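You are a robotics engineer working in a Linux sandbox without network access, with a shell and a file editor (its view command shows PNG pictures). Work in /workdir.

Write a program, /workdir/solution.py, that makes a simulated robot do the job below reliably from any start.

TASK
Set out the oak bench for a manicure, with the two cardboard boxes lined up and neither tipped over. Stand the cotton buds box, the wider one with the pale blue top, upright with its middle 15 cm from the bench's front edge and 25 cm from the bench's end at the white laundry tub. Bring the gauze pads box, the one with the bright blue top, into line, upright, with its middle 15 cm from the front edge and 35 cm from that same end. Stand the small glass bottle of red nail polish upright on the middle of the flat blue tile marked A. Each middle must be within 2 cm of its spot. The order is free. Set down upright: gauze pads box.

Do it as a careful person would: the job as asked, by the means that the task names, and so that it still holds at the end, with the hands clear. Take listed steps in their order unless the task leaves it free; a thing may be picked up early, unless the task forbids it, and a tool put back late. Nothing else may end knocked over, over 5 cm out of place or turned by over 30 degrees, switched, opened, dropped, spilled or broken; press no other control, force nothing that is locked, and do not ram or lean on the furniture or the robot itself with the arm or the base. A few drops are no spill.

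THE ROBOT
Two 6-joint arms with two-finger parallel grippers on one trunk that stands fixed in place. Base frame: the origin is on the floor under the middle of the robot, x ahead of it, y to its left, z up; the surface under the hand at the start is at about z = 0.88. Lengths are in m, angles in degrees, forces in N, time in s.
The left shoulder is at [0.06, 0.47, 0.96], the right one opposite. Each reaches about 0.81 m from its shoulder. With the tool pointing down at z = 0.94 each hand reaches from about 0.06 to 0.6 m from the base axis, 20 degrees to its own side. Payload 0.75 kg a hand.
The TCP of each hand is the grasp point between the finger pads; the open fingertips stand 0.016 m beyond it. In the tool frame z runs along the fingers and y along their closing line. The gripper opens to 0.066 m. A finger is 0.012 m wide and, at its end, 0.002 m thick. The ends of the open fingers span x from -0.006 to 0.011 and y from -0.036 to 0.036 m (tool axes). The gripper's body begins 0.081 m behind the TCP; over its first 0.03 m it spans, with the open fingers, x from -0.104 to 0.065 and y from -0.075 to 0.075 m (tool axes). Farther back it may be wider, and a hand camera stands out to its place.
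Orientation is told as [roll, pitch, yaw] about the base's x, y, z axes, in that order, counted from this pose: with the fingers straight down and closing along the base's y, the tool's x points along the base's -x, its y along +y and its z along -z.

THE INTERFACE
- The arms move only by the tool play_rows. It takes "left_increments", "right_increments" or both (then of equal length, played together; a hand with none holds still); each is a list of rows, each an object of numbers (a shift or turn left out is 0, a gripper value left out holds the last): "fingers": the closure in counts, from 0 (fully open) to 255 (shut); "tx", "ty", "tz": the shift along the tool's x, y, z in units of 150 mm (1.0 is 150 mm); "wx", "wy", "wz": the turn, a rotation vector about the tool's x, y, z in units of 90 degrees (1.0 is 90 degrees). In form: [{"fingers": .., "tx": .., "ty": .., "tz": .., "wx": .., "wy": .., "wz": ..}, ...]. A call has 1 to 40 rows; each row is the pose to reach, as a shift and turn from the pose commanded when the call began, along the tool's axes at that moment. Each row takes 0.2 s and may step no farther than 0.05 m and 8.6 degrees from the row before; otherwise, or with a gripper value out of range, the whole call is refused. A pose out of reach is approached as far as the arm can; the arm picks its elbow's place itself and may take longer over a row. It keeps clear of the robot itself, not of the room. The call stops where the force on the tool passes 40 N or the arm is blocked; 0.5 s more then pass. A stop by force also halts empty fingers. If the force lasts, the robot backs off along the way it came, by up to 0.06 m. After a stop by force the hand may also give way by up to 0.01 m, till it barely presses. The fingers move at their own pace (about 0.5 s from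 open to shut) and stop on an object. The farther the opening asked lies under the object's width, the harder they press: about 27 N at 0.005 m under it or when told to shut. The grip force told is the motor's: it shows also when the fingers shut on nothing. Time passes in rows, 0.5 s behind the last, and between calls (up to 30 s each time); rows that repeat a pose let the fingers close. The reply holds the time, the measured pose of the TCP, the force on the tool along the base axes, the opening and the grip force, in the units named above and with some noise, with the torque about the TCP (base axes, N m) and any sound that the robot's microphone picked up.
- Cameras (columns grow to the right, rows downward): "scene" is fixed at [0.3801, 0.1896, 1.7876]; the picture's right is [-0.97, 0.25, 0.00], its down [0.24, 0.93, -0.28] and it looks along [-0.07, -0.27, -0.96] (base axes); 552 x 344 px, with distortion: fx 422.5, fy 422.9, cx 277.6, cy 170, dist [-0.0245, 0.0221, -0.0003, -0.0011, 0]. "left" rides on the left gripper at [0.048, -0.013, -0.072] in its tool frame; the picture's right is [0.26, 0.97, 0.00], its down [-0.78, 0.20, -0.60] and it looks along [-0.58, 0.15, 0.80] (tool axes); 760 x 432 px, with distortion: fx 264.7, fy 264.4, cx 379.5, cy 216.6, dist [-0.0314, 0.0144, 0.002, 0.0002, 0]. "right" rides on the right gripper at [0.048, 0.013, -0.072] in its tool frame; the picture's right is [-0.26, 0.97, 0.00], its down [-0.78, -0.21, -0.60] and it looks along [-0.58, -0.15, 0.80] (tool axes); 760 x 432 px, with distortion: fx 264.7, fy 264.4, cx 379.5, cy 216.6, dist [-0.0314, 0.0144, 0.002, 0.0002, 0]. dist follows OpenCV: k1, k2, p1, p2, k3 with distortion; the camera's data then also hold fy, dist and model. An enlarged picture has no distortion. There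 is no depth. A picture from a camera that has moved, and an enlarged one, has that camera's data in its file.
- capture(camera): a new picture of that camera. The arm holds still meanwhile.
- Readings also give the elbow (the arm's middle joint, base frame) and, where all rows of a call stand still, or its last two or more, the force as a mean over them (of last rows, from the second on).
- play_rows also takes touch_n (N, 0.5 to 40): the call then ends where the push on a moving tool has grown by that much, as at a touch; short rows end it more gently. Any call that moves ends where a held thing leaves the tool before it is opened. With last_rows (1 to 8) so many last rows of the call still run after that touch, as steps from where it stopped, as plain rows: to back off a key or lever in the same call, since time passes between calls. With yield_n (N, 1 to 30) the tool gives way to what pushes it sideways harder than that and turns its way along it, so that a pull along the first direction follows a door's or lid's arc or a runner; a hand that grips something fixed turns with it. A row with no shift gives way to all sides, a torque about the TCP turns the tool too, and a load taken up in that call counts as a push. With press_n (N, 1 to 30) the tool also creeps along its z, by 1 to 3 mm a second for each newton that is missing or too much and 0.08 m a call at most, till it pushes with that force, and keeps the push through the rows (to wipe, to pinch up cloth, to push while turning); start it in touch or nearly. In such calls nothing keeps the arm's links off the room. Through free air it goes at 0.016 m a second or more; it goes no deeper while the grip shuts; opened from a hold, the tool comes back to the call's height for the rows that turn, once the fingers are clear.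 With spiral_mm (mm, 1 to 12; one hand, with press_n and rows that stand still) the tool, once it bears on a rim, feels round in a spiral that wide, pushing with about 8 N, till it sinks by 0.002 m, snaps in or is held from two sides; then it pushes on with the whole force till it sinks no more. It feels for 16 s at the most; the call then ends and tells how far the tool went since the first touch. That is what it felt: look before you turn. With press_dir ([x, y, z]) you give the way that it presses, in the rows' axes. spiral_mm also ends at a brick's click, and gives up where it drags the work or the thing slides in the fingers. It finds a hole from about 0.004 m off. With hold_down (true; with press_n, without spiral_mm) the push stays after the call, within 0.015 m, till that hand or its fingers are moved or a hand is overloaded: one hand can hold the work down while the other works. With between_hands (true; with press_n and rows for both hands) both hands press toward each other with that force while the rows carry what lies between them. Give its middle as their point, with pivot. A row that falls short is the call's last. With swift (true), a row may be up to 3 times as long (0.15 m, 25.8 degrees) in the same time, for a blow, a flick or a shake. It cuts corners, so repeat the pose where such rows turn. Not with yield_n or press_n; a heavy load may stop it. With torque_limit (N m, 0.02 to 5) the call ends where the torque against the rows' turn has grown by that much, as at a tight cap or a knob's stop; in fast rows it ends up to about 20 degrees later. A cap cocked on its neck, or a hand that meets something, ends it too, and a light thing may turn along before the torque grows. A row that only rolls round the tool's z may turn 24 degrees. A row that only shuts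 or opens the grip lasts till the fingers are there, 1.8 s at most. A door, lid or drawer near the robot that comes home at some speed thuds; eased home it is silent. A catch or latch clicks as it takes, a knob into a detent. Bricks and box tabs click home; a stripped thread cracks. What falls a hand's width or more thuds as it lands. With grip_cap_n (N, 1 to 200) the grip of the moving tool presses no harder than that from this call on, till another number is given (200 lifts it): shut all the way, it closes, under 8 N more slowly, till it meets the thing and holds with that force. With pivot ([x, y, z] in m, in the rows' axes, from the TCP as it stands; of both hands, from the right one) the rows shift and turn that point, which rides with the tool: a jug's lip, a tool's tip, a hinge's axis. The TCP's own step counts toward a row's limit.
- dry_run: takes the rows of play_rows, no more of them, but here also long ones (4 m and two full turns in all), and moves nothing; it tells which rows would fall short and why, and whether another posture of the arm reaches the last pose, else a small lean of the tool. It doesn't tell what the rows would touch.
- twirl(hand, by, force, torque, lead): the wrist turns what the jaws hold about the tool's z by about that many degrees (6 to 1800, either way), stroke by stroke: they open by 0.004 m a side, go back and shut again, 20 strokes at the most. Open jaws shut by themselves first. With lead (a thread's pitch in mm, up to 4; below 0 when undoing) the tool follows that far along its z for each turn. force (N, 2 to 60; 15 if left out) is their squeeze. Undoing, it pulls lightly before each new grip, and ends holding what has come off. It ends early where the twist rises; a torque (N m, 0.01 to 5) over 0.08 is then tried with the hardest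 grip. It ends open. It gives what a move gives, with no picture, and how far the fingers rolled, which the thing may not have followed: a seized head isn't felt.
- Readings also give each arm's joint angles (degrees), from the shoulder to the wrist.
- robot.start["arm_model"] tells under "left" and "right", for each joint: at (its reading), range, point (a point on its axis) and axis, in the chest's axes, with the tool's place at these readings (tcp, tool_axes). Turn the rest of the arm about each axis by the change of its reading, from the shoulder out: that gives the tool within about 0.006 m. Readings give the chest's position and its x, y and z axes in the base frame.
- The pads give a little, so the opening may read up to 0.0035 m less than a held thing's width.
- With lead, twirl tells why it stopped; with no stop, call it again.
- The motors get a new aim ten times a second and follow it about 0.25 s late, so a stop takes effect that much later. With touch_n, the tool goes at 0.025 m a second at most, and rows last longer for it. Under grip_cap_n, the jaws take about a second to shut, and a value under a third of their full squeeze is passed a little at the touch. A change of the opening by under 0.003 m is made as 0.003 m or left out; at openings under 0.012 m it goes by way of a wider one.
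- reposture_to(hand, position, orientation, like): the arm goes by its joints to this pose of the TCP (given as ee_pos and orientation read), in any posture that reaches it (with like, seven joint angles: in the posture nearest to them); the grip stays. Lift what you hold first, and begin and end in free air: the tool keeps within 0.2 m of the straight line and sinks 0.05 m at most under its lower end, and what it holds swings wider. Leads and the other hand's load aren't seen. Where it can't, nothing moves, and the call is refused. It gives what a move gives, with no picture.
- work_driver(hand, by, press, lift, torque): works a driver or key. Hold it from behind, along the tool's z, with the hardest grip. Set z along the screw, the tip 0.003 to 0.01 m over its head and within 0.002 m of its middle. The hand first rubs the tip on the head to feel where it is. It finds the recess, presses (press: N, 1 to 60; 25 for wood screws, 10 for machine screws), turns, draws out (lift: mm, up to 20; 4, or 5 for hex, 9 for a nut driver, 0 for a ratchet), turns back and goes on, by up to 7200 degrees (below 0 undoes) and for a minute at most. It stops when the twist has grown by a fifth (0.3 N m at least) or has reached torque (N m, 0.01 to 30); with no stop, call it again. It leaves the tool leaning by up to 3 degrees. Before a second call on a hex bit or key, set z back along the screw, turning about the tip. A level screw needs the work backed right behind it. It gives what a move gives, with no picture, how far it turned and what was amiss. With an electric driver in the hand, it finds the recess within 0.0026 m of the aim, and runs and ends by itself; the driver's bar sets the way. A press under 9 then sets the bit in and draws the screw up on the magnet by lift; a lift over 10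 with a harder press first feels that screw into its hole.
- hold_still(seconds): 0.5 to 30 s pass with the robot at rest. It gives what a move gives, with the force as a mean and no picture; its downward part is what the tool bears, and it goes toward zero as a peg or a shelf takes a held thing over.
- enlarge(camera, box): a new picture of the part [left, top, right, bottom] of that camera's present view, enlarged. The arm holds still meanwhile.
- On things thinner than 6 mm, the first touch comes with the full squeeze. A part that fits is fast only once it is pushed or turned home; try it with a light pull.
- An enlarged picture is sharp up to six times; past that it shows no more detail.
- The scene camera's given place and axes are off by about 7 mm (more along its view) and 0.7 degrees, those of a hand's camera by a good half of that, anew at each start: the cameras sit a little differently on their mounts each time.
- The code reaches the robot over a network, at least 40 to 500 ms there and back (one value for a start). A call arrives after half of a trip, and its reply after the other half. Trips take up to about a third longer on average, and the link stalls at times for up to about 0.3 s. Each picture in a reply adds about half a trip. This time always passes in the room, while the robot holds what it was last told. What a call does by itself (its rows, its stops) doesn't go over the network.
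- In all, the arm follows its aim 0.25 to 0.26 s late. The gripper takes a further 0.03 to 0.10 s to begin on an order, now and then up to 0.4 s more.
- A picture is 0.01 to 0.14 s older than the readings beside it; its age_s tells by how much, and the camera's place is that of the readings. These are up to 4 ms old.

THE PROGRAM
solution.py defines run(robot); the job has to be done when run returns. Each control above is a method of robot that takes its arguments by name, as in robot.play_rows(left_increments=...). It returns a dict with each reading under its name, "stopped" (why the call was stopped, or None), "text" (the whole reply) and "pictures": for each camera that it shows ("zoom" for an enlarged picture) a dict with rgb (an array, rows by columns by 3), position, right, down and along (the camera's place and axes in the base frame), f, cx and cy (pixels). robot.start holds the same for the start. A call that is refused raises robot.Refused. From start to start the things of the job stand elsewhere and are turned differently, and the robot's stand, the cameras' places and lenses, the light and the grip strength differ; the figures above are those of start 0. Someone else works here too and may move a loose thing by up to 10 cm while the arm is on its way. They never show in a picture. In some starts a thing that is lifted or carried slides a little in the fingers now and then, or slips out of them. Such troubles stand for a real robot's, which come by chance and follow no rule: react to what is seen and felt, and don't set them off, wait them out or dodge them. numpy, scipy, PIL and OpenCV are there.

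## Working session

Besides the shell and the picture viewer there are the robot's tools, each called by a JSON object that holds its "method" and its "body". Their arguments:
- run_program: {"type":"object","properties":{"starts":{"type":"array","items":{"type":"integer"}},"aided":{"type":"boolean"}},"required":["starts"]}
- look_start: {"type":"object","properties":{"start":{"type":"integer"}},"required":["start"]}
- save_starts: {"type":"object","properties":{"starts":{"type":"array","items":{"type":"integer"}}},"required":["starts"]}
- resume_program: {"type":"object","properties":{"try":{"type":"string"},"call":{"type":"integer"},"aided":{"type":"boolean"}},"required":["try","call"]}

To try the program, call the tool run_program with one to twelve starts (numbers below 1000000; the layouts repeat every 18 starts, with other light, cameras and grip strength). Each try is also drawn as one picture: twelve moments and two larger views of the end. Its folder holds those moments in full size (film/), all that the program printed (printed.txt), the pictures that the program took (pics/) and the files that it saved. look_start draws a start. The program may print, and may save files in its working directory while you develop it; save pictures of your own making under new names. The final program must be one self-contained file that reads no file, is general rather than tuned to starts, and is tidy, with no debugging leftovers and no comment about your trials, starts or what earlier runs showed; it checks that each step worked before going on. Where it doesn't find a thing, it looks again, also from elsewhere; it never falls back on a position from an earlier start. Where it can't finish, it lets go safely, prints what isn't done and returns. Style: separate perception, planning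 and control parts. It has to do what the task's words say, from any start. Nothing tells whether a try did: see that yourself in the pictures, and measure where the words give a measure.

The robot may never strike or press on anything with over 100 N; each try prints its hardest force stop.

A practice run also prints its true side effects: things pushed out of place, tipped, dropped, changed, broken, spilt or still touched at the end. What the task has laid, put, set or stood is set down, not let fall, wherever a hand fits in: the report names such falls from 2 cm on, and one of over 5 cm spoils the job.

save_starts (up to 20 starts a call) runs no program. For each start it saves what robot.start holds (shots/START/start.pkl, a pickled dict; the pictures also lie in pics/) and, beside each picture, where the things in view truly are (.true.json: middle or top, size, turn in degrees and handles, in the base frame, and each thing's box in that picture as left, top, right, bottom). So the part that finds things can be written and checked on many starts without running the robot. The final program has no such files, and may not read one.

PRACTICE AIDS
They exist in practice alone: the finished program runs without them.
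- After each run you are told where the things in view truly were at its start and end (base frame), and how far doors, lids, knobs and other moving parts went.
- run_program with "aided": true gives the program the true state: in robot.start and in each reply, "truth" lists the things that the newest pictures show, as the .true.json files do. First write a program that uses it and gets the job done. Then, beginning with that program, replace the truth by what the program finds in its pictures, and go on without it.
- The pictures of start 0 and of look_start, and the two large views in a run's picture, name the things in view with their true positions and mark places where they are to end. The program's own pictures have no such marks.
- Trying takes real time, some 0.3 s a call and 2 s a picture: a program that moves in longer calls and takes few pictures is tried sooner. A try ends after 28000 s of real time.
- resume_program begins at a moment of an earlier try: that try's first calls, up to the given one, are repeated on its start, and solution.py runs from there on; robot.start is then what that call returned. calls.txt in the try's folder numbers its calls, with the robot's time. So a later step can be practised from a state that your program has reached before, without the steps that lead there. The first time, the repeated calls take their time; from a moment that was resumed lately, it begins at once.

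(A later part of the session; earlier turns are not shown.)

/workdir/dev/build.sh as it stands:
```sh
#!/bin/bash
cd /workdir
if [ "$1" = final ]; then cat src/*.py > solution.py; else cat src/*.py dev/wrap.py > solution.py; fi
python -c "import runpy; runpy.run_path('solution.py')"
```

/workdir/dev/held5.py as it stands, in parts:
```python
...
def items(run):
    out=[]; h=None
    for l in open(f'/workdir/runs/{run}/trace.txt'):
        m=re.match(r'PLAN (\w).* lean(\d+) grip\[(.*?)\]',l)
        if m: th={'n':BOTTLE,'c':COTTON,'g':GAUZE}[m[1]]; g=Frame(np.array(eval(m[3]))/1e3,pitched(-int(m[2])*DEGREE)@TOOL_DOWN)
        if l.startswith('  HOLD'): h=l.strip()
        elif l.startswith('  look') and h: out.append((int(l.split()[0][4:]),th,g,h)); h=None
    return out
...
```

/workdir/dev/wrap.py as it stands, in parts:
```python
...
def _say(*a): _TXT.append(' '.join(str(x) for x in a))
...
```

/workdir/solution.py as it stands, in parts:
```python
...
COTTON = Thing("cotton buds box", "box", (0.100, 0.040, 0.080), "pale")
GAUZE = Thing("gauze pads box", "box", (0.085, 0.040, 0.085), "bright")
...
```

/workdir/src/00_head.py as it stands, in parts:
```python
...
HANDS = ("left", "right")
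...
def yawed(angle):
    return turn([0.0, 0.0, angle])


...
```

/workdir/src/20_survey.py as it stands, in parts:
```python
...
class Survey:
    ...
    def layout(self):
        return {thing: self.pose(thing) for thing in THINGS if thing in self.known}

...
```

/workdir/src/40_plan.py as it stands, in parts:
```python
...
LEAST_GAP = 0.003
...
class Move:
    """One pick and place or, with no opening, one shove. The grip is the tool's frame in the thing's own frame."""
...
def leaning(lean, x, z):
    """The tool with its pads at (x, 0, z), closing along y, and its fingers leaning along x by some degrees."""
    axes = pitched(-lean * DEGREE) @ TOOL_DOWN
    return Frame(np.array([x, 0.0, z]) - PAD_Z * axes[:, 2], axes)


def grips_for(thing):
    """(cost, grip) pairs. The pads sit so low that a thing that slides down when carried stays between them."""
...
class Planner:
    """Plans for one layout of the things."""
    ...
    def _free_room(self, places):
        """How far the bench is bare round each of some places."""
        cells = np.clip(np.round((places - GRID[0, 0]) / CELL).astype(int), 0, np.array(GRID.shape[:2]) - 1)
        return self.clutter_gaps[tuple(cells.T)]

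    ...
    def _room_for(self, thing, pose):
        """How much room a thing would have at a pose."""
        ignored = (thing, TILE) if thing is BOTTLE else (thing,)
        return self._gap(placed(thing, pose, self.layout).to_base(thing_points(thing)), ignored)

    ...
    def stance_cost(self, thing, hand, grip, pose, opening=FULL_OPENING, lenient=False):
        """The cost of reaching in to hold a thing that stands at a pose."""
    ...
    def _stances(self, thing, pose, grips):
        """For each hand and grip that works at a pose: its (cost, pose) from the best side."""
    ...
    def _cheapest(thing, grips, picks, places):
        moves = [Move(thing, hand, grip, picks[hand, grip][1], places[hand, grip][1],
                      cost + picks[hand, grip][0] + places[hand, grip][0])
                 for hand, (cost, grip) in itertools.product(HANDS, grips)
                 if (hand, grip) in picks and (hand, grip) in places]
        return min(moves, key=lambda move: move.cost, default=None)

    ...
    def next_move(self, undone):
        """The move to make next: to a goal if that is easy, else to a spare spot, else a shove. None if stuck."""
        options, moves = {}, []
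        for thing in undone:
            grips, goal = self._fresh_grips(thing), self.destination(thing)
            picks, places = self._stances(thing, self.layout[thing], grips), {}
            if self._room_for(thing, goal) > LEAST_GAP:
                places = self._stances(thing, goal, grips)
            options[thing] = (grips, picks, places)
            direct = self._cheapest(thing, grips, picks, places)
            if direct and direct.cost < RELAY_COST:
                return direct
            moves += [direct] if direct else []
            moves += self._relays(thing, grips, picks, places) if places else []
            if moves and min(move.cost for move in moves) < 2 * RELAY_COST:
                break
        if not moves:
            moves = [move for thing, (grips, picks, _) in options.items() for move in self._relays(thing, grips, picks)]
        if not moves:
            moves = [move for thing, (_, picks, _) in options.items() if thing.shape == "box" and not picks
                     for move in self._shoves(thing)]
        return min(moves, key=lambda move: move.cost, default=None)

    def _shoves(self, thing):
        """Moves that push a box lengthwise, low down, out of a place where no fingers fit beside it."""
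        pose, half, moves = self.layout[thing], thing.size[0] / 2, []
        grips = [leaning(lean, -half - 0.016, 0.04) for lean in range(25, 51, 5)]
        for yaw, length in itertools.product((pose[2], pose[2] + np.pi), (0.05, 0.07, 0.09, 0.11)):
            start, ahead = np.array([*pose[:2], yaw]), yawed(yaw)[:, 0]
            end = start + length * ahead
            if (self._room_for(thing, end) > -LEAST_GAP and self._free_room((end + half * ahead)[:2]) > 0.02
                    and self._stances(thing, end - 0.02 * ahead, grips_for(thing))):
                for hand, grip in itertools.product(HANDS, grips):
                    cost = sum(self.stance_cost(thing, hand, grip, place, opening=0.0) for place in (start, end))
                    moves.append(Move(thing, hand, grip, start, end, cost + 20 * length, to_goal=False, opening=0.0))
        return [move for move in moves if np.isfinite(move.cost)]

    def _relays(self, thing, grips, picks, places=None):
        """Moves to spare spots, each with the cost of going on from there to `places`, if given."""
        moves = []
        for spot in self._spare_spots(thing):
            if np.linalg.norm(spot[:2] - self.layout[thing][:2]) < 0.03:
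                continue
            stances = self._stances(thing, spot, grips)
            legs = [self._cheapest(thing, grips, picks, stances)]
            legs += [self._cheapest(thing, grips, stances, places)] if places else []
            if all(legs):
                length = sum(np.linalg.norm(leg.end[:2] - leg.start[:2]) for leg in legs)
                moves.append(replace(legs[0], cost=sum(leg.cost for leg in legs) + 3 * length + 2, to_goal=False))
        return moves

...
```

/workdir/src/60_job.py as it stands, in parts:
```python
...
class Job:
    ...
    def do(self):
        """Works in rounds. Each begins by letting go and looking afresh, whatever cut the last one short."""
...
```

```bash
cd /workdir && grep -v "^     err" runs/029_start6/trace.txt | head -48 | cut -c1-180; grep PLAN runs/029_start6/trace.txt
```

```text
  look0 scene Fbcgt e[-0.1, -0.6, 15.7][-0.2, -0.2, -0.0] B(0.208,-0.450,0) c(0.400,0.112,89) g(0.351,0.101,90) b(0.463,-0.073,-6) t(0.458,-0.071,45)
  look1 left  e[0.0, 0.0, 0.0][0.0, 0.0, 0.0] B(0.208,-0.450,0) c(0.400,0.112,89) g(0.351,0.101,90) b(0.463,-0.073,-6) t(0.458,-0.071,45)
  look2 right E e[-0.0, 0.0, -0.0][0.0, 0.3, 1.4] B(0.208,-0.483,0) c(0.400,0.112,89) g(0.351,0.100,89) b(0.463,-0.073,-7)
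CLEAR_HANDS
SURVEY_BENCH
  look3 scene Fbcgt e[-0.1, -0.7, 17.4][-0.3, -0.2, -0.1] B(0.209,-0.483,0) c(0.401,0.111,89) g(0.352,0.099,90) b(0.464,-0.074,-6) t(0.459,-0.073,45)
PLAN cotton buds box left lean25 grip[-70.2, 0.0, 49.1] [0.401 0.111 4.698]->[0.401 0.061 4.698] cost3.1 False
LINE_UP
  #2 repo l n0 t150.0 p[0.2983, 0.5002, 1.124] o[0.0, 0.4, -0.1] F[-10.6, -1.0, -11.9] w0.0659 g0.0  
  #3 play l n20 t154.6 p[0.4028, 0.2196, 1.0251] o[0.3, -25.0, -90.8] F[2.1, -0.5, 6.1] w0.0659 g0.0  
  look4 left Fcg e[-1.0, 1.1, 2.7][-0.7, -2.7, -5.6] B(0.213,-0.484,0) c(0.403,0.108,90) g(0.351,0.096,85) b(0.467,-0.076,-2) t(0.462,-0.075,45)
  #5 play l n7 t157.1 p[0.4049, 0.2001, 0.9834] o[-3.1, -24.2, -83.6] F[3.3, -1.0, 7.2] w0.0659 g0.1  
  look5 left EFbct e[-1.2, -0.7, 0.6][-0.9, -2.5, -5.1] B(0.213,-0.475,0) c(0.403,0.107,90) g(0.351,0.095,85) b(0.467,-0.078,-44) t(0.461,-0.077,44)
SHOVE
  #7 play l n2 t162.3 p[0.4042, 0.2, 0.9807] o[-3.5, -24.0, -83.2] F[-2.1, -0.4, 1.6] w0.0004 g0.1  
  #8 play l n7 t164.2 p[0.4053, 0.1774, 0.9283] o[-2.8, -23.9, -83.8] F[2.7, -0.1, 6.6] w0.0004 g0.1  
  #9 play l n9 t166.6 p[0.4052, 0.1311, 0.9295] o[-2.5, -24.0, -83.7] F[-13.2, 10.1, -0.4] w0.0004 g0.1  
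  #10 play l n8 t168.8 p[0.4045, 0.1549, 0.983] o[-2.9, -23.5, -83.7] F[0.7, -0.3, -9.4] w0.0004 g0.0  
CLEAR_HANDS
  #11 play l n6 t170.5 p[0.4035, 0.1561, 1.0173] o[-3.0, -23.4, -83.6] F[-0.8, 1.0, -10.2] w0.0004 g0.0  
  #12 play l n2 t171.9 p[0.4041, 0.1556, 1.0194] o[-2.8, -23.6, -83.7] F[6.9, -4.9, -4.8] w0.0659 g0.0  
SURVEY_BENCH
  #13 play l n19 t176.3 p[0.2992, 0.4993, 1.1186] o[-0.5, -0.2, 0.1] F[1.4, -0.5, -9.1] w0.0659 g0.0  
  look6 scene Fbcgt e[2.1, -2.2, 15.4][-0.5, -0.3, 0.0] B(0.212,-0.476,0) c(0.403,0.070,89) g(0.354,0.095,90) b(0.463,-0.078,-54) t(0.462,-0.077,45)
PLAN cotton buds box right lean28 grip[-37.7, 0.0, 58.8] [0.403 0.07  1.554]->[ 0.361 -0.228  1.578] cost7.4 True
LINE_UP
  #15 repo r n0 t178.0 p[0.2741, -0.4216, 1.122] o[-0.1, 1.3, -0.1] F[-8.6, -1.4, -10.4] w0.0659 g0.2  
  #16 play r n19 t182.3 p[0.4013, -0.0133, 1.0361] o[-1.0, -27.2, 88.1] F[12.9, 13.3, 6.9] w0.0659 g0.0  
  look7 right Fcg e[0.4, -3.6, 7.4][3.0, 3.2, 0.8] B(0.213,-0.474,0) c(0.403,0.072,89) g(0.354,0.098,90) b(0.463,-0.075,-54) t(0.462,-0.074,45)
  #18 play r n7 t184.7 p[0.4025, 0.0113, 0.9869] o[-3.3, -24.8, 89.9] F[-8.9, -11.6, -1.3] w0.0659 g0.1  
  look8 right Fcg e[0.2, -3.5, 6.2][2.8, 3.4, 0.2] B(0.213,-0.474,0) c(0.403,0.072,89) g(0.354,0.098,91) b(0.463,-0.075,-55) t(0.462,-0.074,45)
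CLOSE_IN
  #20 play r n8 t187.2 p[0.4021, 0.0386, 0.9326] o[-4.1, -24.7, 90.9] F[-13.7, -19.2, -2.4] w0.0659 g0.1  
  look9 right cg e[0.7, -3.4, 5.4][2.5, 2.9, 0.0] B(0.213,-0.474,0) c(0.403,0.072,89) g(0.354,0.098,90) b(0.463,-0.075,-55) t(0.462,-0.074,45)
GRASP
  #22 play r n2 t190.2 p[0.4029, 0.0406, 0.9329] o[-4.5, -25.3, 90.9] F[0.9, -0.5, 2.3] w0.0389 g9.3  
  TAKEN [2.8, -0.0, -0.5]
CARRY
  #23 play r n5 t191.8 p[0.4009, 0.0406, 0.945] o[-4.1, -24.6, 90.8] F[0.4, 1.1, -8.4] w0.0389 g8.8  
  #24 play r n2 t192.8 p[0.4032, 0.0434, 0.9535] o[-5.3, -26.1, 91.2] F[17.4, 23.1, 2.3] w0.0392 g9.4  
  #25 play r n2 t193.7 p[0.4011, 0.0414, 0.9533] o[-4.9, -25.6, 90.9] F[4.8, 6.8, -4.2] w0.0389 g8.8  
  look10 scene Fg e[1.2, 0.0, 14.2][-0.5, -0.3, 0.1] B(0.213,-0.474,0) g(0.354,0.097,90) b(0.463,-0.075,-55) t(0.462,-0.074,45)
  HOLD [6.7, -0.0, 21.1] [0.0, -0.5, 0.0]
  look11 right Fg e[0.8, -3.9, 5.2][2.6, 3.6, 0.2] B(0.213,-0.474,0) g(0.354,0.098,90) b(0.463,-0.075,-55) t(0.462,-0.074,45)
  HOLD [5.3, -0.0, 21.1] [0.0, -0.7, 0.0]
  look12 right Fg e[0.9, -4.1, 5.2][2.8, 3.6, 0.2] B(0.213,-0.474,0) g(0.354,0.098,90) b(0.463,-0.075,-55) t(0.462,-0.074,45)
PRINT Setback: the cotton buds box no longer shows where the fingers took it.
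CLEAR_HANDS
PLAN cotton buds box left lean25 grip[-70.2, 0.0, 49.1] [0.401 0.111 4.698]->[0.401 0.061 4.698] cost3.1 False
PLAN cotton buds box right lean28 grip[-37.7, 0.0, 58.8] [0.403 0.07  1.554]->[ 0.361 -0.228  1.578] cost7.4 True
PLAN cotton buds box right lean42 grip[-39.7, 0.0, 57.4] [0.406 0.067 1.535]->[ 0.361 -0.226  1.579] cost8.0 True
PLAN gauze pads box left lean42 grip[-6.7, 0.0, 62.4] [ 0.353  0.099 -1.578]->[ 0.358 -0.12  -1.565] cost2.6 True
PLAN cotton buds box right lean0 grip[0.0, 0.0, 60.0] [ 0.368 -0.226  1.565]->[ 0.359 -0.216  1.578] cost0.2 True
PLAN None
```

View /workdir/runs/029_start6/film.png

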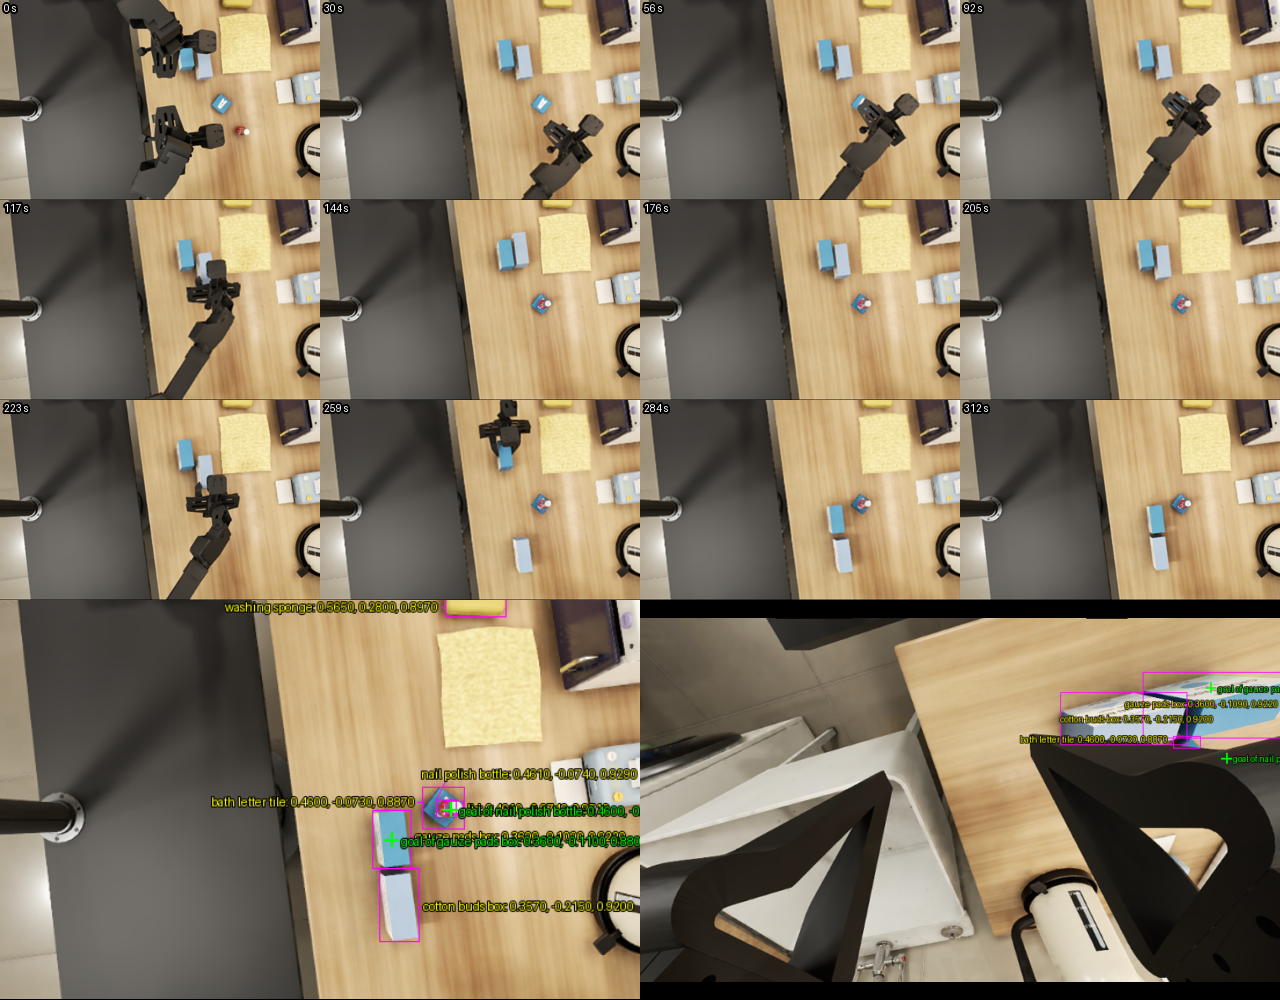

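```bash
cd /workdir && python - <<'EOF'
p='src/40_plan.py'; s=open(p).read()
s=s.replace("(0.05, 0.07, 0.09, 0.11)):","(0.07, 0.09, 0.11, 0.13)):").replace("end - 0.02 * ahead","end - 0.035 * ahead")
open(p,'w').write(s)
EOF
dev/build.sh; cd dev; timeout 400 python t6.py 0 150 ; timeout 100 python t3.py | cut -c1-150
```

```text
20 2 [g -44,2,2 at 0.37,-0.02] | STUCK
79 7 [c 45,-2,3 at 0.43,0.23] | STUCK
106 16 [g 44,-3,2 at 0.45,-0.06] | STUCK
120 12 [c 43,-20,-3 at 0.43,0.18] | STUCK
123 15 [c 43,-22,1 at 0.42,0.16] | STUCK
5 bad of 150 stuck 5 loop 0 shoves 51
0 bR l40 o-6 c1.3 g11 s0.2 | cR l28 o-5 c1.6 g43 s0.7 | gL l42 o-7 c2.5 g13 s0.9 0.8s
1 bR l30 o-5 c0.5 g11 s1.1 | cR l35 o-6 c2.2 g12 s0.9 | gL l42 o-7 c2.4 g13 s0.8 0.7s
2 bR l25 o-4 c0.3 g11 s0.4 | cR l28 o-5 c1.2 g18 s0.5 | gR l28 o-5 c1.3 g13 s0.5 0.8s
3 bR l25 o-4 c0.4 g11 s0.0 | cR l21 o-4 c1.0 g34 s0.4 | gL l49 o-8 c4.2 g13 s1.7 0.7s
4 bR l50 o-8 c2.7 g11 s1.0 | cR l35 o-6 c2.0 g46 s0.7 | gL l42 o-7 c2.4 g13 s0.9 0.7s
5 bR l35 o-6 c0.6 g11 s0.4 | cR l28 o-5 c1.3 g59 s0.5 | gL l42 o-7 c2.5 g13 s0.9 0.7s
6 bR l20 o-3 c0.3 g11 s0.0 | cR l35 o-28 c6.3 g3 s0.7 | gL l42 o-7 c2.3 g13 s0.8 1.2s
7 bR l35 o-6 c0.6 g11 s0.0 | cR l42 o-7 c2.7 g31 s0.9 | gL l28 o-5 c1.4 g13 s0.5 0.8s
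8 bL l45 o-7 c1.5 g11 s0.5 | cR l49 o-8 c4.9 g49 s2.4 | gL l21 o-4 c1.0 g13 s0.4 0.8s
9 bR l35 o-6 c0.6 g11 s0.0 | cR l21 o-4 c0.9 g32 s0.4 | gR l28 o-16 c3.6 g13 s2.1 0.7s
10 bR l40 o-6 c1.2 g11 s0.5 | cR l35 o-6 c2.3 g43 s1.0 | gL l42 o-7 c2.4 g13 s0.9 0.8s
11 bR l30 o-5 c6.2 g98 s0.0 via(0.50,-0.08) | bL l55 o-8 c3.1 g11 s1.0 | cL l21 o-4 c4.3 g30 s0.2 via(0.36,0.00) | cR l21 o-4 c0.7 g151 s0.3 | gL l35 
12 bR l40 o-6 c1.0 g11 s0.0 | cR l42 o-7 c2.7 g27 s0.9 | gL l28 o-5 c1.4 g13 s0.5 0.8s
13 bR l40 o-6 c1.4 g11 s0.2 | cR l35 o-6 c1.8 g53 s0.7 | gL l42 o-7 c2.5 g13 s0.9 0.8s
14 bR l40 o-6 c1.0 g11 s0.0 | cR l35 o-6 c1.7 g17 s0.7 | gL l42 o-7 c2.3 g13 s0.8 0.7s
15 bR l35 o-6 c0.6 g11 s0.0 | cR l35 o-6 c2.3 g41 s0.9 | gL l42 o-7 c2.5 g13 s0.9 0.7s
16 bL l45 o-7 c1.4 g11 s0.6 | cL l21 o-4 c4.1 g32 s0.3 via(0.36,0.00) | cR l21 o-4 c0.6 g213 s0.2 | gL l21 o-4 c1.0 g13 s0.4 2.0s
17 bR l20 o-3 c0.2 g11 s0.2 | cR l28 o-5 c1.4 g35 s0.5 | gL l49 o-8 c4.2 g13 s1.7 0.7s
```

```bash
cd /workdir && python - <<'EOF'
p='src/40_plan.py'; s=open(p).read()
old=s[s.index("    def _shoves(self, thing):"):s.index("    def _relays(")]
new='''    def _shoves(self, thing, grips):
        """Moves that push a box lengthwise, low down, from where no fingers fit beside it to where they do."""
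        pose, half, moves = self.layout[thing], thing.size[0] / 2, []
        pushes = [leaning(lean, -half - 0.016, 0.04) for lean in range(25, 51, 5)]
        for yaw, length in itertools.product((pose[2], pose[2] + np.pi), (0.05, 0.07, 0.09, 0.11)):
            start, ahead = np.array([*pose[:2], yaw]), yawed(yaw)[:, 0]
            end = start + length * ahead
            if self._room_for(thing, end) < -LEAST_GAP or self._free_room((end + half * ahead)[:2]) < 0.02:
                continue
            picks = self._stances(thing, end - 0.02 * ahead, grips)
            pick = self._cheapest(thing, grips, picks, picks)
            for hand, push in itertools.product(HANDS, pushes if pick else []):
                cost = sum(self.stance_cost(thing, hand, push, place, opening=0.0) for place in (start, end))
                moves.append(Move(thing, hand, push, start, end, cost + pick.cost + 20 * length, False, opening=0.0))
        return [move for move in moves if np.isfinite(move.cost)]

'''
s=s.replace(old,new)
s=s.replace('''            moves = [move for thing, (_, picks, _) in options.items() if thing.shape == "box" and not picks
                     for move in self._shoves(thing)]''','''            moves = [move for thing, (grips, picks, _) in options.items() if thing.shape == "box" and not picks
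                     for move in self._shoves(thing, grips)]''')
open(p,'w').write(s)
EOF
dev/build.sh; cd dev; timeout 500 python t6.py 0 150 v | grep "SHOVE\|STUCK\|bad" | cut -c1-140 | tail -32
```

```text
75 3 [g -55,15,2 at 0.30,-0.25] | SHOVEgR l25 c3 by(-4,90) 3.0s | gR l0 c0
79 7 [c 45,-2,3 at 0.43,0.23] | STUCK
83 11 [g -55,-15,-5 at 0.36,-0.18] | SHOVEgR l25 c5 by(9,110) 2.0s | gR l21 c2
85 13 [g -51,-2,-0 at 0.37,0.03] | SHOVEgL l25 c4 by(-1,-90) 3.0s | cL l28 c5 by(-107,51) 0.7s | cR l28 c1 | gR l14 c0
86 14 [g 54,-10,-4 at 0.41,-0.22] | SHOVEgR l25 c4 by(7,110) 2.7s | gR l14 c0
87 15 [g 45,-2,-3 at 0.47,0.04] | SHOVEcL l25 c8 by(0,-70) 4.2s | cR l28 c1 | gL l42 c2
88 16 [g -56,15,-2 at 0.40,0.19] | SHOVEgL l25 c4 by(-3,-110) 4.2s | cL l35 c3 | gL l21 c1
90 0 [g -52,-7,-1 at 0.34,0.03] | SHOVEgL l25 c3 by(-2,-90) 3.4s | cR l28 c4 | gR l14 c0
93 3 [g 51,-5,3 at 0.45,-0.02] | SHOVEcR l25 c7 by(0,90) 3.6s | cL l21 c4 by(-84,-104) 0.9s | cR l7 c0 | gR l28 c2
96 6 [g 53,-1,-2 at 0.46,0.07] | SHOVEgL l25 c6 by(-4,-110) 3.0s | cR l35 c5 | gR l28 c1
97 7 [c 51,2,-5 at 0.43,0.23] | SHOVEgL l25 c5 by(0,-90) 4.7s | cL l49 c4 | gL l28 c1
106 16 [g 44,-3,2 at 0.45,-0.06] | SHOVEgR l30 c22 by(-2,50) 1.3s | gL l35 c7
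107 17 [c 52,0,8 at 0.44,0.14] | SHOVEgL l25 c6 by(0,-90) 4.0s | cL l21 c4 by(-132,-178) 0.7s | cR l7 c0 | gR l28 c2
109 1 [g 57,-13,3 at 0.48,0.03] | SHOVEcL l25 c8 by(0,-110) 3.8s | cR l21 c1 | gL l42 c2
110 2 [g 56,0,-6 at 0.47,-0.02] | SHOVEgR l25 c7 by(7,70) 3.6s | cR l28 c1 | gL l49 c4
111 3 [c -45,0,-3 at 0.33,0.11] | SHOVEcR l35 c11 by(3,50) 4.4s | cL l14 c7 by(-21,-151) 0.9s | cR l14 c1 | gL l49 c4
113 5 [c 62,-0,2 at 0.44,0.19] | SHOVEgL l25 c3 by(0,-110) 4.4s | cL l14 c4 by(-130,-188) 0.8s | cR l14 c1 | gL l42 c2
114 6 [c 55,-5,1 at 0.41,0.09] | SHOVEgL l25 c4 by(0,-110) 2.9s | cL l21 c8 by(35,-13) 0.4s | cR l42 c4 | gR l21 c1
117 9 [c 48,16,2 at 0.40,0.12] | SHOVEcL l25 c8 by(3,-110) 2.3s | cR l28 c2 | gR l28 c4
120 12 [c 43,-20,-3 at 0.43,0.18] | STUCK
122 14 [g 50,-23,-5 at 0.41,-0.23] | SHOVEgR l25 c6 by(9,110) 2.5s | gR l7 c1
123 15 [c 43,-22,1 at 0.42,0.16] | STUCK
125 17 [c 52,-9,-2 at 0.44,0.13] | SHOVEgL l25 c5 by(0,-110) 4.2s | cL l28 c5 by(-132,-209) 0.7s | cR l7 c0 | gR l28 c1
128 2 [g 51,-8,7 at 0.46,-0.03] | SHOVEcR l25 c7 by(0,70) 3.5s | cL l28 c4 by(-100,-117) 0.9s | cR l7 c0 | gR l28 c3
130 4 [g -48,-7,0 at 0.31,-0.22] | SHOVEgR l25 c6 by(-1,110) 2.8s | gR l7 c0
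131 5 [c 54,3,-2 at 0.43,0.19] | SHOVEgL l25 c4 by(0,-110) 4.8s | cL l14 c4 by(-122,-191) 0.9s | cR l14 c1 | gL l42 c2
133 7 [g 49,6,7 at 0.44,0.10] | SHOVEcL l25 c7 by(0,-90) 3.4s | cR l28 c1 | gL l28 c1
136 10 [g -44,-10,4 at 0.32,-0.22] | SHOVEgR l25 c15 by(3,-50) 2.6s | gR l14 c3
137 11 [c 48,-6,0 at 0.49,0.23] | SHOVEgL l25 c7 by(0,-110) 4.4s | cL l21 c5 by(-127,-232) 0.8s | cR l21 c1 | gL l35 c2
143 17 [g -52,12,-7 at 0.36,0.02] | SHOVEgR l25 c3 by(9,69) 2.7s | cR l28 c1 | gR l28 c2
146 2 [g 50,-13,3 at 0.46,-0.03] | SHOVEcR l25 c7 by(0,70) 3.5s | cL l28 c4 by(-100,-117) 0.9s | cR l7 c0 | gR l28 c2
3 bad of 150 stuck 3 loop 0 shoves 53
```

```bash
cd /workdir && sed -i 's/cost + pick.cost + 20 \* length/cost + pick.cost + 60 * length/' src/40_plan.py && cat > dev/inject2.py <<'EOF'


# ---- forced shoves (dev only) ----
_done=set(); _nm=Planner.next_move
def _nm2(self,undone):
    for t in (COTTON,GAUZE):
        if t in undone and t not in _done:
            _done.add(t); ms=self._shoves(t,grips_for(t))
            want=(0.07,0.09)[t is GAUZE]
            ms=[m for m in ms if abs(np.linalg.norm(m.end-m.start)-want)<.005] or ms
            if ms:
                m=min(ms,key=lambda m:m.cost); _say('FORCED',t.name,m.hand,np.round(m.start,3),np.round(m.end,3),m.cost); return m
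    return _nm(self,undone)
Planner.next_move=_nm2
EOF
cat src/*.py dev/wrap.py dev/inject2.py > solution.py; python -c "import runpy; runpy.run_path('solution.py')"
```

```text
(no output)
```

{"method": "run_program", "body": {"starts": [24,14,2]}}

```text
start 24: the program ran to its end; ended at 169 s after 105 calls; force stops 0; side effects: none; picture: runs/030_start24/film.png
truly, at the start (base frame, m): cotton buds box middle [0.409, 0.066, 0.92], turned -90.0 degrees; oak bench top [0.55, 0.45, 0.88], turned -90.0 degrees; gauze pads box middle [0.355, 0.098, 0.922], turned -90.0 degrees; nail polish bottle middle [0.51, -0.17, 0.915], turned -90.0 degrees; bath letter tile middle [0.46, -0.073, 0.887], turned 135.0 degrees; lid middle [0.51, -0.17, 0.937], turned -90.0 degrees; baby bib middle [0.572, 0.123, 0.881], its own corners [[0.48, 0.028, 0.881], [0.647, 0.017, 0.881], [0.66, 0.213, 0.881], [0.493, 0.224, 0.881]], 100% lying open; washing sponge middle [0.565, 0.28, 0.897]; ultraviolet sanitiser start button middle [0.704, 0.148, 1.073], slid to -0.0 (shut 0.0, open 0.002); ultraviolet sanitiser door middle [0.699, 0.208, 0.97], turned to 0.0 degrees (shut 0.0, open 110.0); tablet tin lid middle [0.575, 0.38, 0.919], turned to -0.0 degrees (shut 0.0, open 125.0); tablet tin middle [0.575, 0.38, 0.897], turned -94.0 degrees; label printer power button middle [0.732, -0.027, 0.936], slid to -0.0 (shut 0.0, open 0.002); label printer print button middle [0.732, -0.093, 0.936], slid to -0.0 (shut 0.0, open 0.002)
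truly, at the end (base frame, m): cotton buds box middle [0.365, -0.212, 0.92], turned -92.0 degrees; oak bench top [0.55, 0.45, 0.88], turned -90.0 degrees; gauze pads box middle [0.36, -0.107, 0.922], turned -91.0 degrees; nail polish bottle middle [0.46, -0.073, 0.929], turned -50.0 degrees; bath letter tile middle [0.46, -0.073, 0.887], turned 135.0 degrees; bottle teat middle [0.52, 0.58, 0.898], turned -90.0 degrees; teething ring middle [0.565, 0.495, 0.887], turned -90.0 degrees; tablet tin lid middle [0.575, 0.38, 0.919], turned to -0.0 degrees (shut 0.0, open 125.0); baby bottle middle [0.577, 0.67, 0.938], turned -30.0 degrees; tablet tin middle [0.575, 0.38, 0.897], turned -94.0 degrees; baby dummy middle [0.595, 0.59, 0.898], turned -60.0 degrees; washing sponge middle [0.565, 0.28, 0.897]; lid middle [0.46, -0.073, 0.951], turned -50.0 degrees
truly, parts that move: ultraviolet sanitiser start button slides from 0 (shut) to 2 (open) mm: -0 at the start, -0 to -0 on the way, -0 at the end; ultraviolet sanitiser door turns from 0 (shut) to 110 (open) degrees: 0 at the start, 0 to 0 on the way, 0 at the end; tablet tin lid turns from 0 (shut) to 125 (open) degrees: -0 at the start, -0 to -0 on the way, -0 at the end; label printer power button slides from 0 (shut) to 2 (open) mm: -0 at the start, -0 to -0 on the way, -0 at the end; label printer print button slides from 0 (shut) to 2 (open) mm: -0 at the start, -0 to -0 on the way, -0 at the end; kettle switch turns from 0 (shut) to 14 (open) degrees: 0 at the start, 0 to 0 on the way, 0 at the end; kettle lid turns from 0 (shut) to 82 (open) degrees: -0 at the start, -0 to -0 on the way, -0 at the end; label tape cover turns from 0 (shut) to 105 (open) degrees: -0 at the start, -0 to -0 on the way, -0 at the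 end
Setback: the cotton buds box is no longer where it was.

start 14: the program ran to its end; ended at 187 s after 101 calls; force stops 0; side effects: none; picture: runs/030_start14/film.png
truly, at the start (base frame, m): cotton buds box middle [0.408, 0.029, 0.92], turned -90.0 degrees; oak bench top [0.55, 0.45, 0.88], turned -90.0 degrees; gauze pads box middle [0.351, 0.098, 0.922], turned -90.0 degrees; nail polish bottle middle [0.526, -0.15, 0.915], turned -90.0 degrees; bath letter tile middle [0.557, -0.053, 0.887], turned -148.0 degrees; lid middle [0.526, -0.15, 0.937], turned -90.0 degrees; baby bib middle [0.572, 0.123, 0.881], its own corners [[0.48, 0.028, 0.881], [0.647, 0.017, 0.881], [0.66, 0.213, 0.881], [0.493, 0.224, 0.881]], 100% lying open; washing sponge middle [0.565, 0.28, 0.897]; kettle switch middle [0.683, -0.327, 0.918], turned to 0.0 degrees (shut 0.0, open 14.0); ultraviolet sanitiser start button middle [0.704, 0.148, 1.073], slid to -0.0 (shut 0.0, open 0.002); tablet tin lid middle [0.575, 0.38, 0.919], turned to -0.0 degrees (shut 0.0, open 125.0); ultraviolet sanitiser door middle [0.699, 0.208, 0.97], turned to 0.0 degrees (shut 0.0, open 110.0); tablet tin middle [0.575, 0.38, 0.897], turned -94.0 degrees; label printer print button middle [0.732, -0.093, 0.936], slid to -0.0 (shut 0.0, open 0.002); kettle lid middle [0.781, -0.275, 1.095], turned to -0.0 degrees (shut 0.0, open 82.0); label printer power button middle [0.732, -0.027, 0.936], slid to -0.0 (shut 0.0, open 0.002)
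truly, at the end (base frame, m): cotton buds box middle [0.365, -0.218, 0.92], turned -90.0 degrees; oak bench top [0.55, 0.45, 0.88], turned -90.0 degrees; gauze pads box middle [0.363, -0.114, 0.922], turned -90.0 degrees; nail polish bottle middle [0.559, -0.052, 0.929], turned -84.0 degrees; bath letter tile middle [0.558, -0.053, 0.887], turned -149.0 degrees; bottle teat middle [0.52, 0.58, 0.898], turned -90.0 degrees; lid middle [0.577, 0.67, 1.008], turned -30.0 degrees; teething ring middle [0.565, 0.495, 0.887], turned -90.0 degrees; tablet tin lid middle [0.575, 0.38, 0.919], turned to -0.0 degrees (shut 0.0, open 125.0); baby bottle middle [0.577, 0.67, 0.938], turned -30.0 degrees; tablet tin middle [0.575, 0.38, 0.897], turned -94.0 degrees; lid middle [0.565, 0.75, 1.008], turned -50.0 degrees; baby dummy middle [0.595, 0.59, 0.898], turned -60.0 degrees; baby bottle middle [0.565, 0.75, 0.938], turned -50.0 degrees; washing sponge middle [0.565, 0.28, 0.897]
truly, parts that move: kettle switch turns from 0 (shut) to 14 (open) degrees: 0 at the start, 0 to 0 on the way, 0 at the end; ultraviolet sanitiser start button slides from 0 (shut) to 2 (open) mm: -0 at the start, -0 to -0 on the way, -0 at the end; tablet tin lid turns from 0 (shut) to 125 (open) degrees: -0 at the start, -0 to -0 on the way, -0 at the end; ultraviolet sanitiser door turns from 0 (shut) to 110 (open) degrees: 0 at the start, 0 to 0 on the way, 0 at the end; label printer print button slides from 0 (shut) to 2 (open) mm: -0 at the start, -0 to -0 on the way, -0 at the end; kettle lid turns from 0 (shut) to 82 (open) degrees: -0 at the start, -0 to -0 on the way, -0 at the end; label printer power button slides from 0 (shut) to 2 (open) mm: -0 at the start, -0 to -0 on the way,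 -0 at the end; label tape cover turns from 0 (shut) to 105 (open) degrees: -0 at the start, -0 to -0 on the way, -0 at the end

start 2: the program ran to its end; ended at 220 s after 122 calls; force stops 0; side effects: none; picture: runs/030_start2/film.png
truly, at the start (base frame, m): cotton buds box middle [0.41, -0.022, 0.92], turned -90.0 degrees; oak bench top [0.55, 0.4, 0.88], turned -90.0 degrees; gauze pads box middle [0.352, 0.06, 0.922], turned -90.0 degrees; nail polish bottle middle [0.51, -0.222, 0.915], turned -90.0 degrees; bath letter tile middle [0.528, -0.11, 0.887], turned -36.0 degrees; lid middle [0.51, -0.222, 0.937], turned -90.0 degrees; kettle switch middle [0.683, -0.377, 0.918], turned to 0.0 degrees (shut 0.0, open 14.0); baby bib middle [0.572, 0.073, 0.881], its own corners [[0.48, -0.022, 0.881], [0.647, -0.033, 0.881], [0.66, 0.163, 0.881], [0.493, 0.174, 0.881]], 100% lying open; label printer print button middle [0.732, -0.143, 0.936], slid to -0.0 (shut 0.0, open 0.002); kettle lid middle [0.781, -0.325, 1.095], turned to -0.0 degrees (shut 0.0, open 82.0); kettle middle [0.78, -0.353, 0.994], turned -90.0 degrees; washing sponge middle [0.565, 0.23, 0.897]; label printer power button middle [0.732, -0.077, 0.936], slid to -0.0 (shut 0.0, open 0.002); kettle base middle [0.78, -0.322, 0.891], turned -90.0 degrees; label printer middle [0.738, -0.11, 0.911], turned -90.0 degrees; ultraviolet sanitiser start button middle [0.704, 0.098, 1.073], slid to -0.0 (shut 0.0, open 0.002)
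truly, at the end (base frame, m): cotton buds box middle [0.361, -0.27, 0.92], turned -90.0 degrees; oak bench top [0.55, 0.4, 0.88], turned -90.0 degrees; gauze pads box middle [0.365, -0.162, 0.922], turned -89.0 degrees; nail polish bottle middle [0.528, -0.109, 0.929], turned -81.0 degrees; bath letter tile middle [0.529, -0.109, 0.887], turned -36.0 degrees; teething ring middle [0.565, 0.445, 0.887], turned -90.0 degrees; tablet tin lid middle [0.575, 0.33, 0.919], turned to -0.0 degrees (shut 0.0, open 125.0); tablet tin middle [0.575, 0.33, 0.897], turned -94.0 degrees; lid middle [0.528, -0.109, 0.951], turned -81.0 degrees; washing sponge middle [0.565, 0.23, 0.897]
truly, parts that move: kettle switch turns from 0 (shut) to 14 (open) degrees: 0 at the start, 0 to 0 on the way, 0 at the end; label printer print button slides from 0 (shut) to 2 (open) mm: -0 at the start, -0 to -0 on the way, -0 at the end; kettle lid turns from 0 (shut) to 82 (open) degrees: -0 at the start, -0 to -0 on the way, -0 at the end; label printer power button slides from 0 (shut) to 2 (open) mm: -0 at the start, -0 to -0 on the way, -0 at the end; ultraviolet sanitiser start button slides from 0 (shut) to 2 (open) mm: -0 at the start, -0 to -0 on the way, -0 at the end; tablet tin lid turns from 0 (shut) to 125 (open) degrees: -0 at the start, -0 to -0 on the way, -0 at the end; ultraviolet sanitiser door turns from 0 (shut) to 110 (open) degrees: 0 at the start, 0 to 0 on the way, 0 at the end; label tape cover turns from 0 (shut) to 105 (open) degrees: -0 at the start, -0 to -0 on the way, -0 at the end
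Setback: the cotton buds box no longer shows where the fingers took it.
```

```bash
cd /workdir && dev/build.sh; for r in runs/030_*; do echo $r; awk '/^FORCED/{print; f=1} /^SURVEY/{if(f)s=1} /^  look/{if(s){print substr($0,index($0,"B(")); s=0; f=0}} /^PRINT/{print}' $r/trace.txt | cut -c1-150; done; cd dev; python sum.py 030
```

```text
runs/030_start14
FORCED cotton buds box left [0.409 0.032 4.729] [ 0.41  -0.038  4.729] 10.981536426662206
B(0.213,-0.468,0) c(0.408,-0.030,91) g(0.349,0.099,90) b(0.529,-0.152,-36) t(0.560,-0.053,32)
FORCED gauze pads box left [0.349 0.099 4.709] [0.349 0.009 4.709] 6.97948455560044
B(0.213,-0.470,0) c(0.408,-0.031,91) g(0.350,0.019,91) b(0.529,-0.153,-51) t(0.561,-0.054,32)
runs/030_start2
FORCED cotton buds box left [ 0.409 -0.025  4.727] [ 0.41  -0.095  4.727] 8.623481599821009
B(0.213,-0.519,1) c(0.409,-0.085,90) g(0.349,0.055,90) b(0.512,-0.225,-11) t(0.529,-0.113,55)
FORCED gauze pads box left [0.349 0.055 4.719] [ 0.35  -0.035  4.719] 6.6102736085492
B(0.212,-0.519,0) c(0.409,-0.085,89) g(0.350,-0.022,89) b(0.512,-0.225,-9) t(0.529,-0.113,55)
PRINT Setback: the cotton buds box no longer shows where the fingers took it.
runs/030_start24
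FORCED cotton buds box left [0.412 0.067 4.698] [ 4.110e-01 -3.000e-03  4.698e+00] 9.759561813278811
PRINT Setback: the cotton buds box is no longer where it was.
B(0.214,-0.462,0) c(0.415,0.010,89) g(0.356,0.098,90) b(0.513,-0.171,18) t(0.462,-0.073,45)
FORCED gauze pads box right [0.356 0.098 1.576] [0.356 0.188 1.576] 12.191162319804718
B(0.213,-0.462,0) c(0.413,0.010,89) g(0.353,0.177,91) b(0.512,-0.170,14) t(0.461,-0.072,45)
030_14 L14  c(4,-4) g(2,2) LO LO LO LO bR40 cR21 gR21
030_2 L2  c(3,-7) g(6,2) LO LO LO LO bR25 cR14 !slid16.8 cR0 gR21
030_24 L6  c(5,-3) g(0,2) LO LO !s box is no longer where it was. LO LO bR25 cR28 gL42
```

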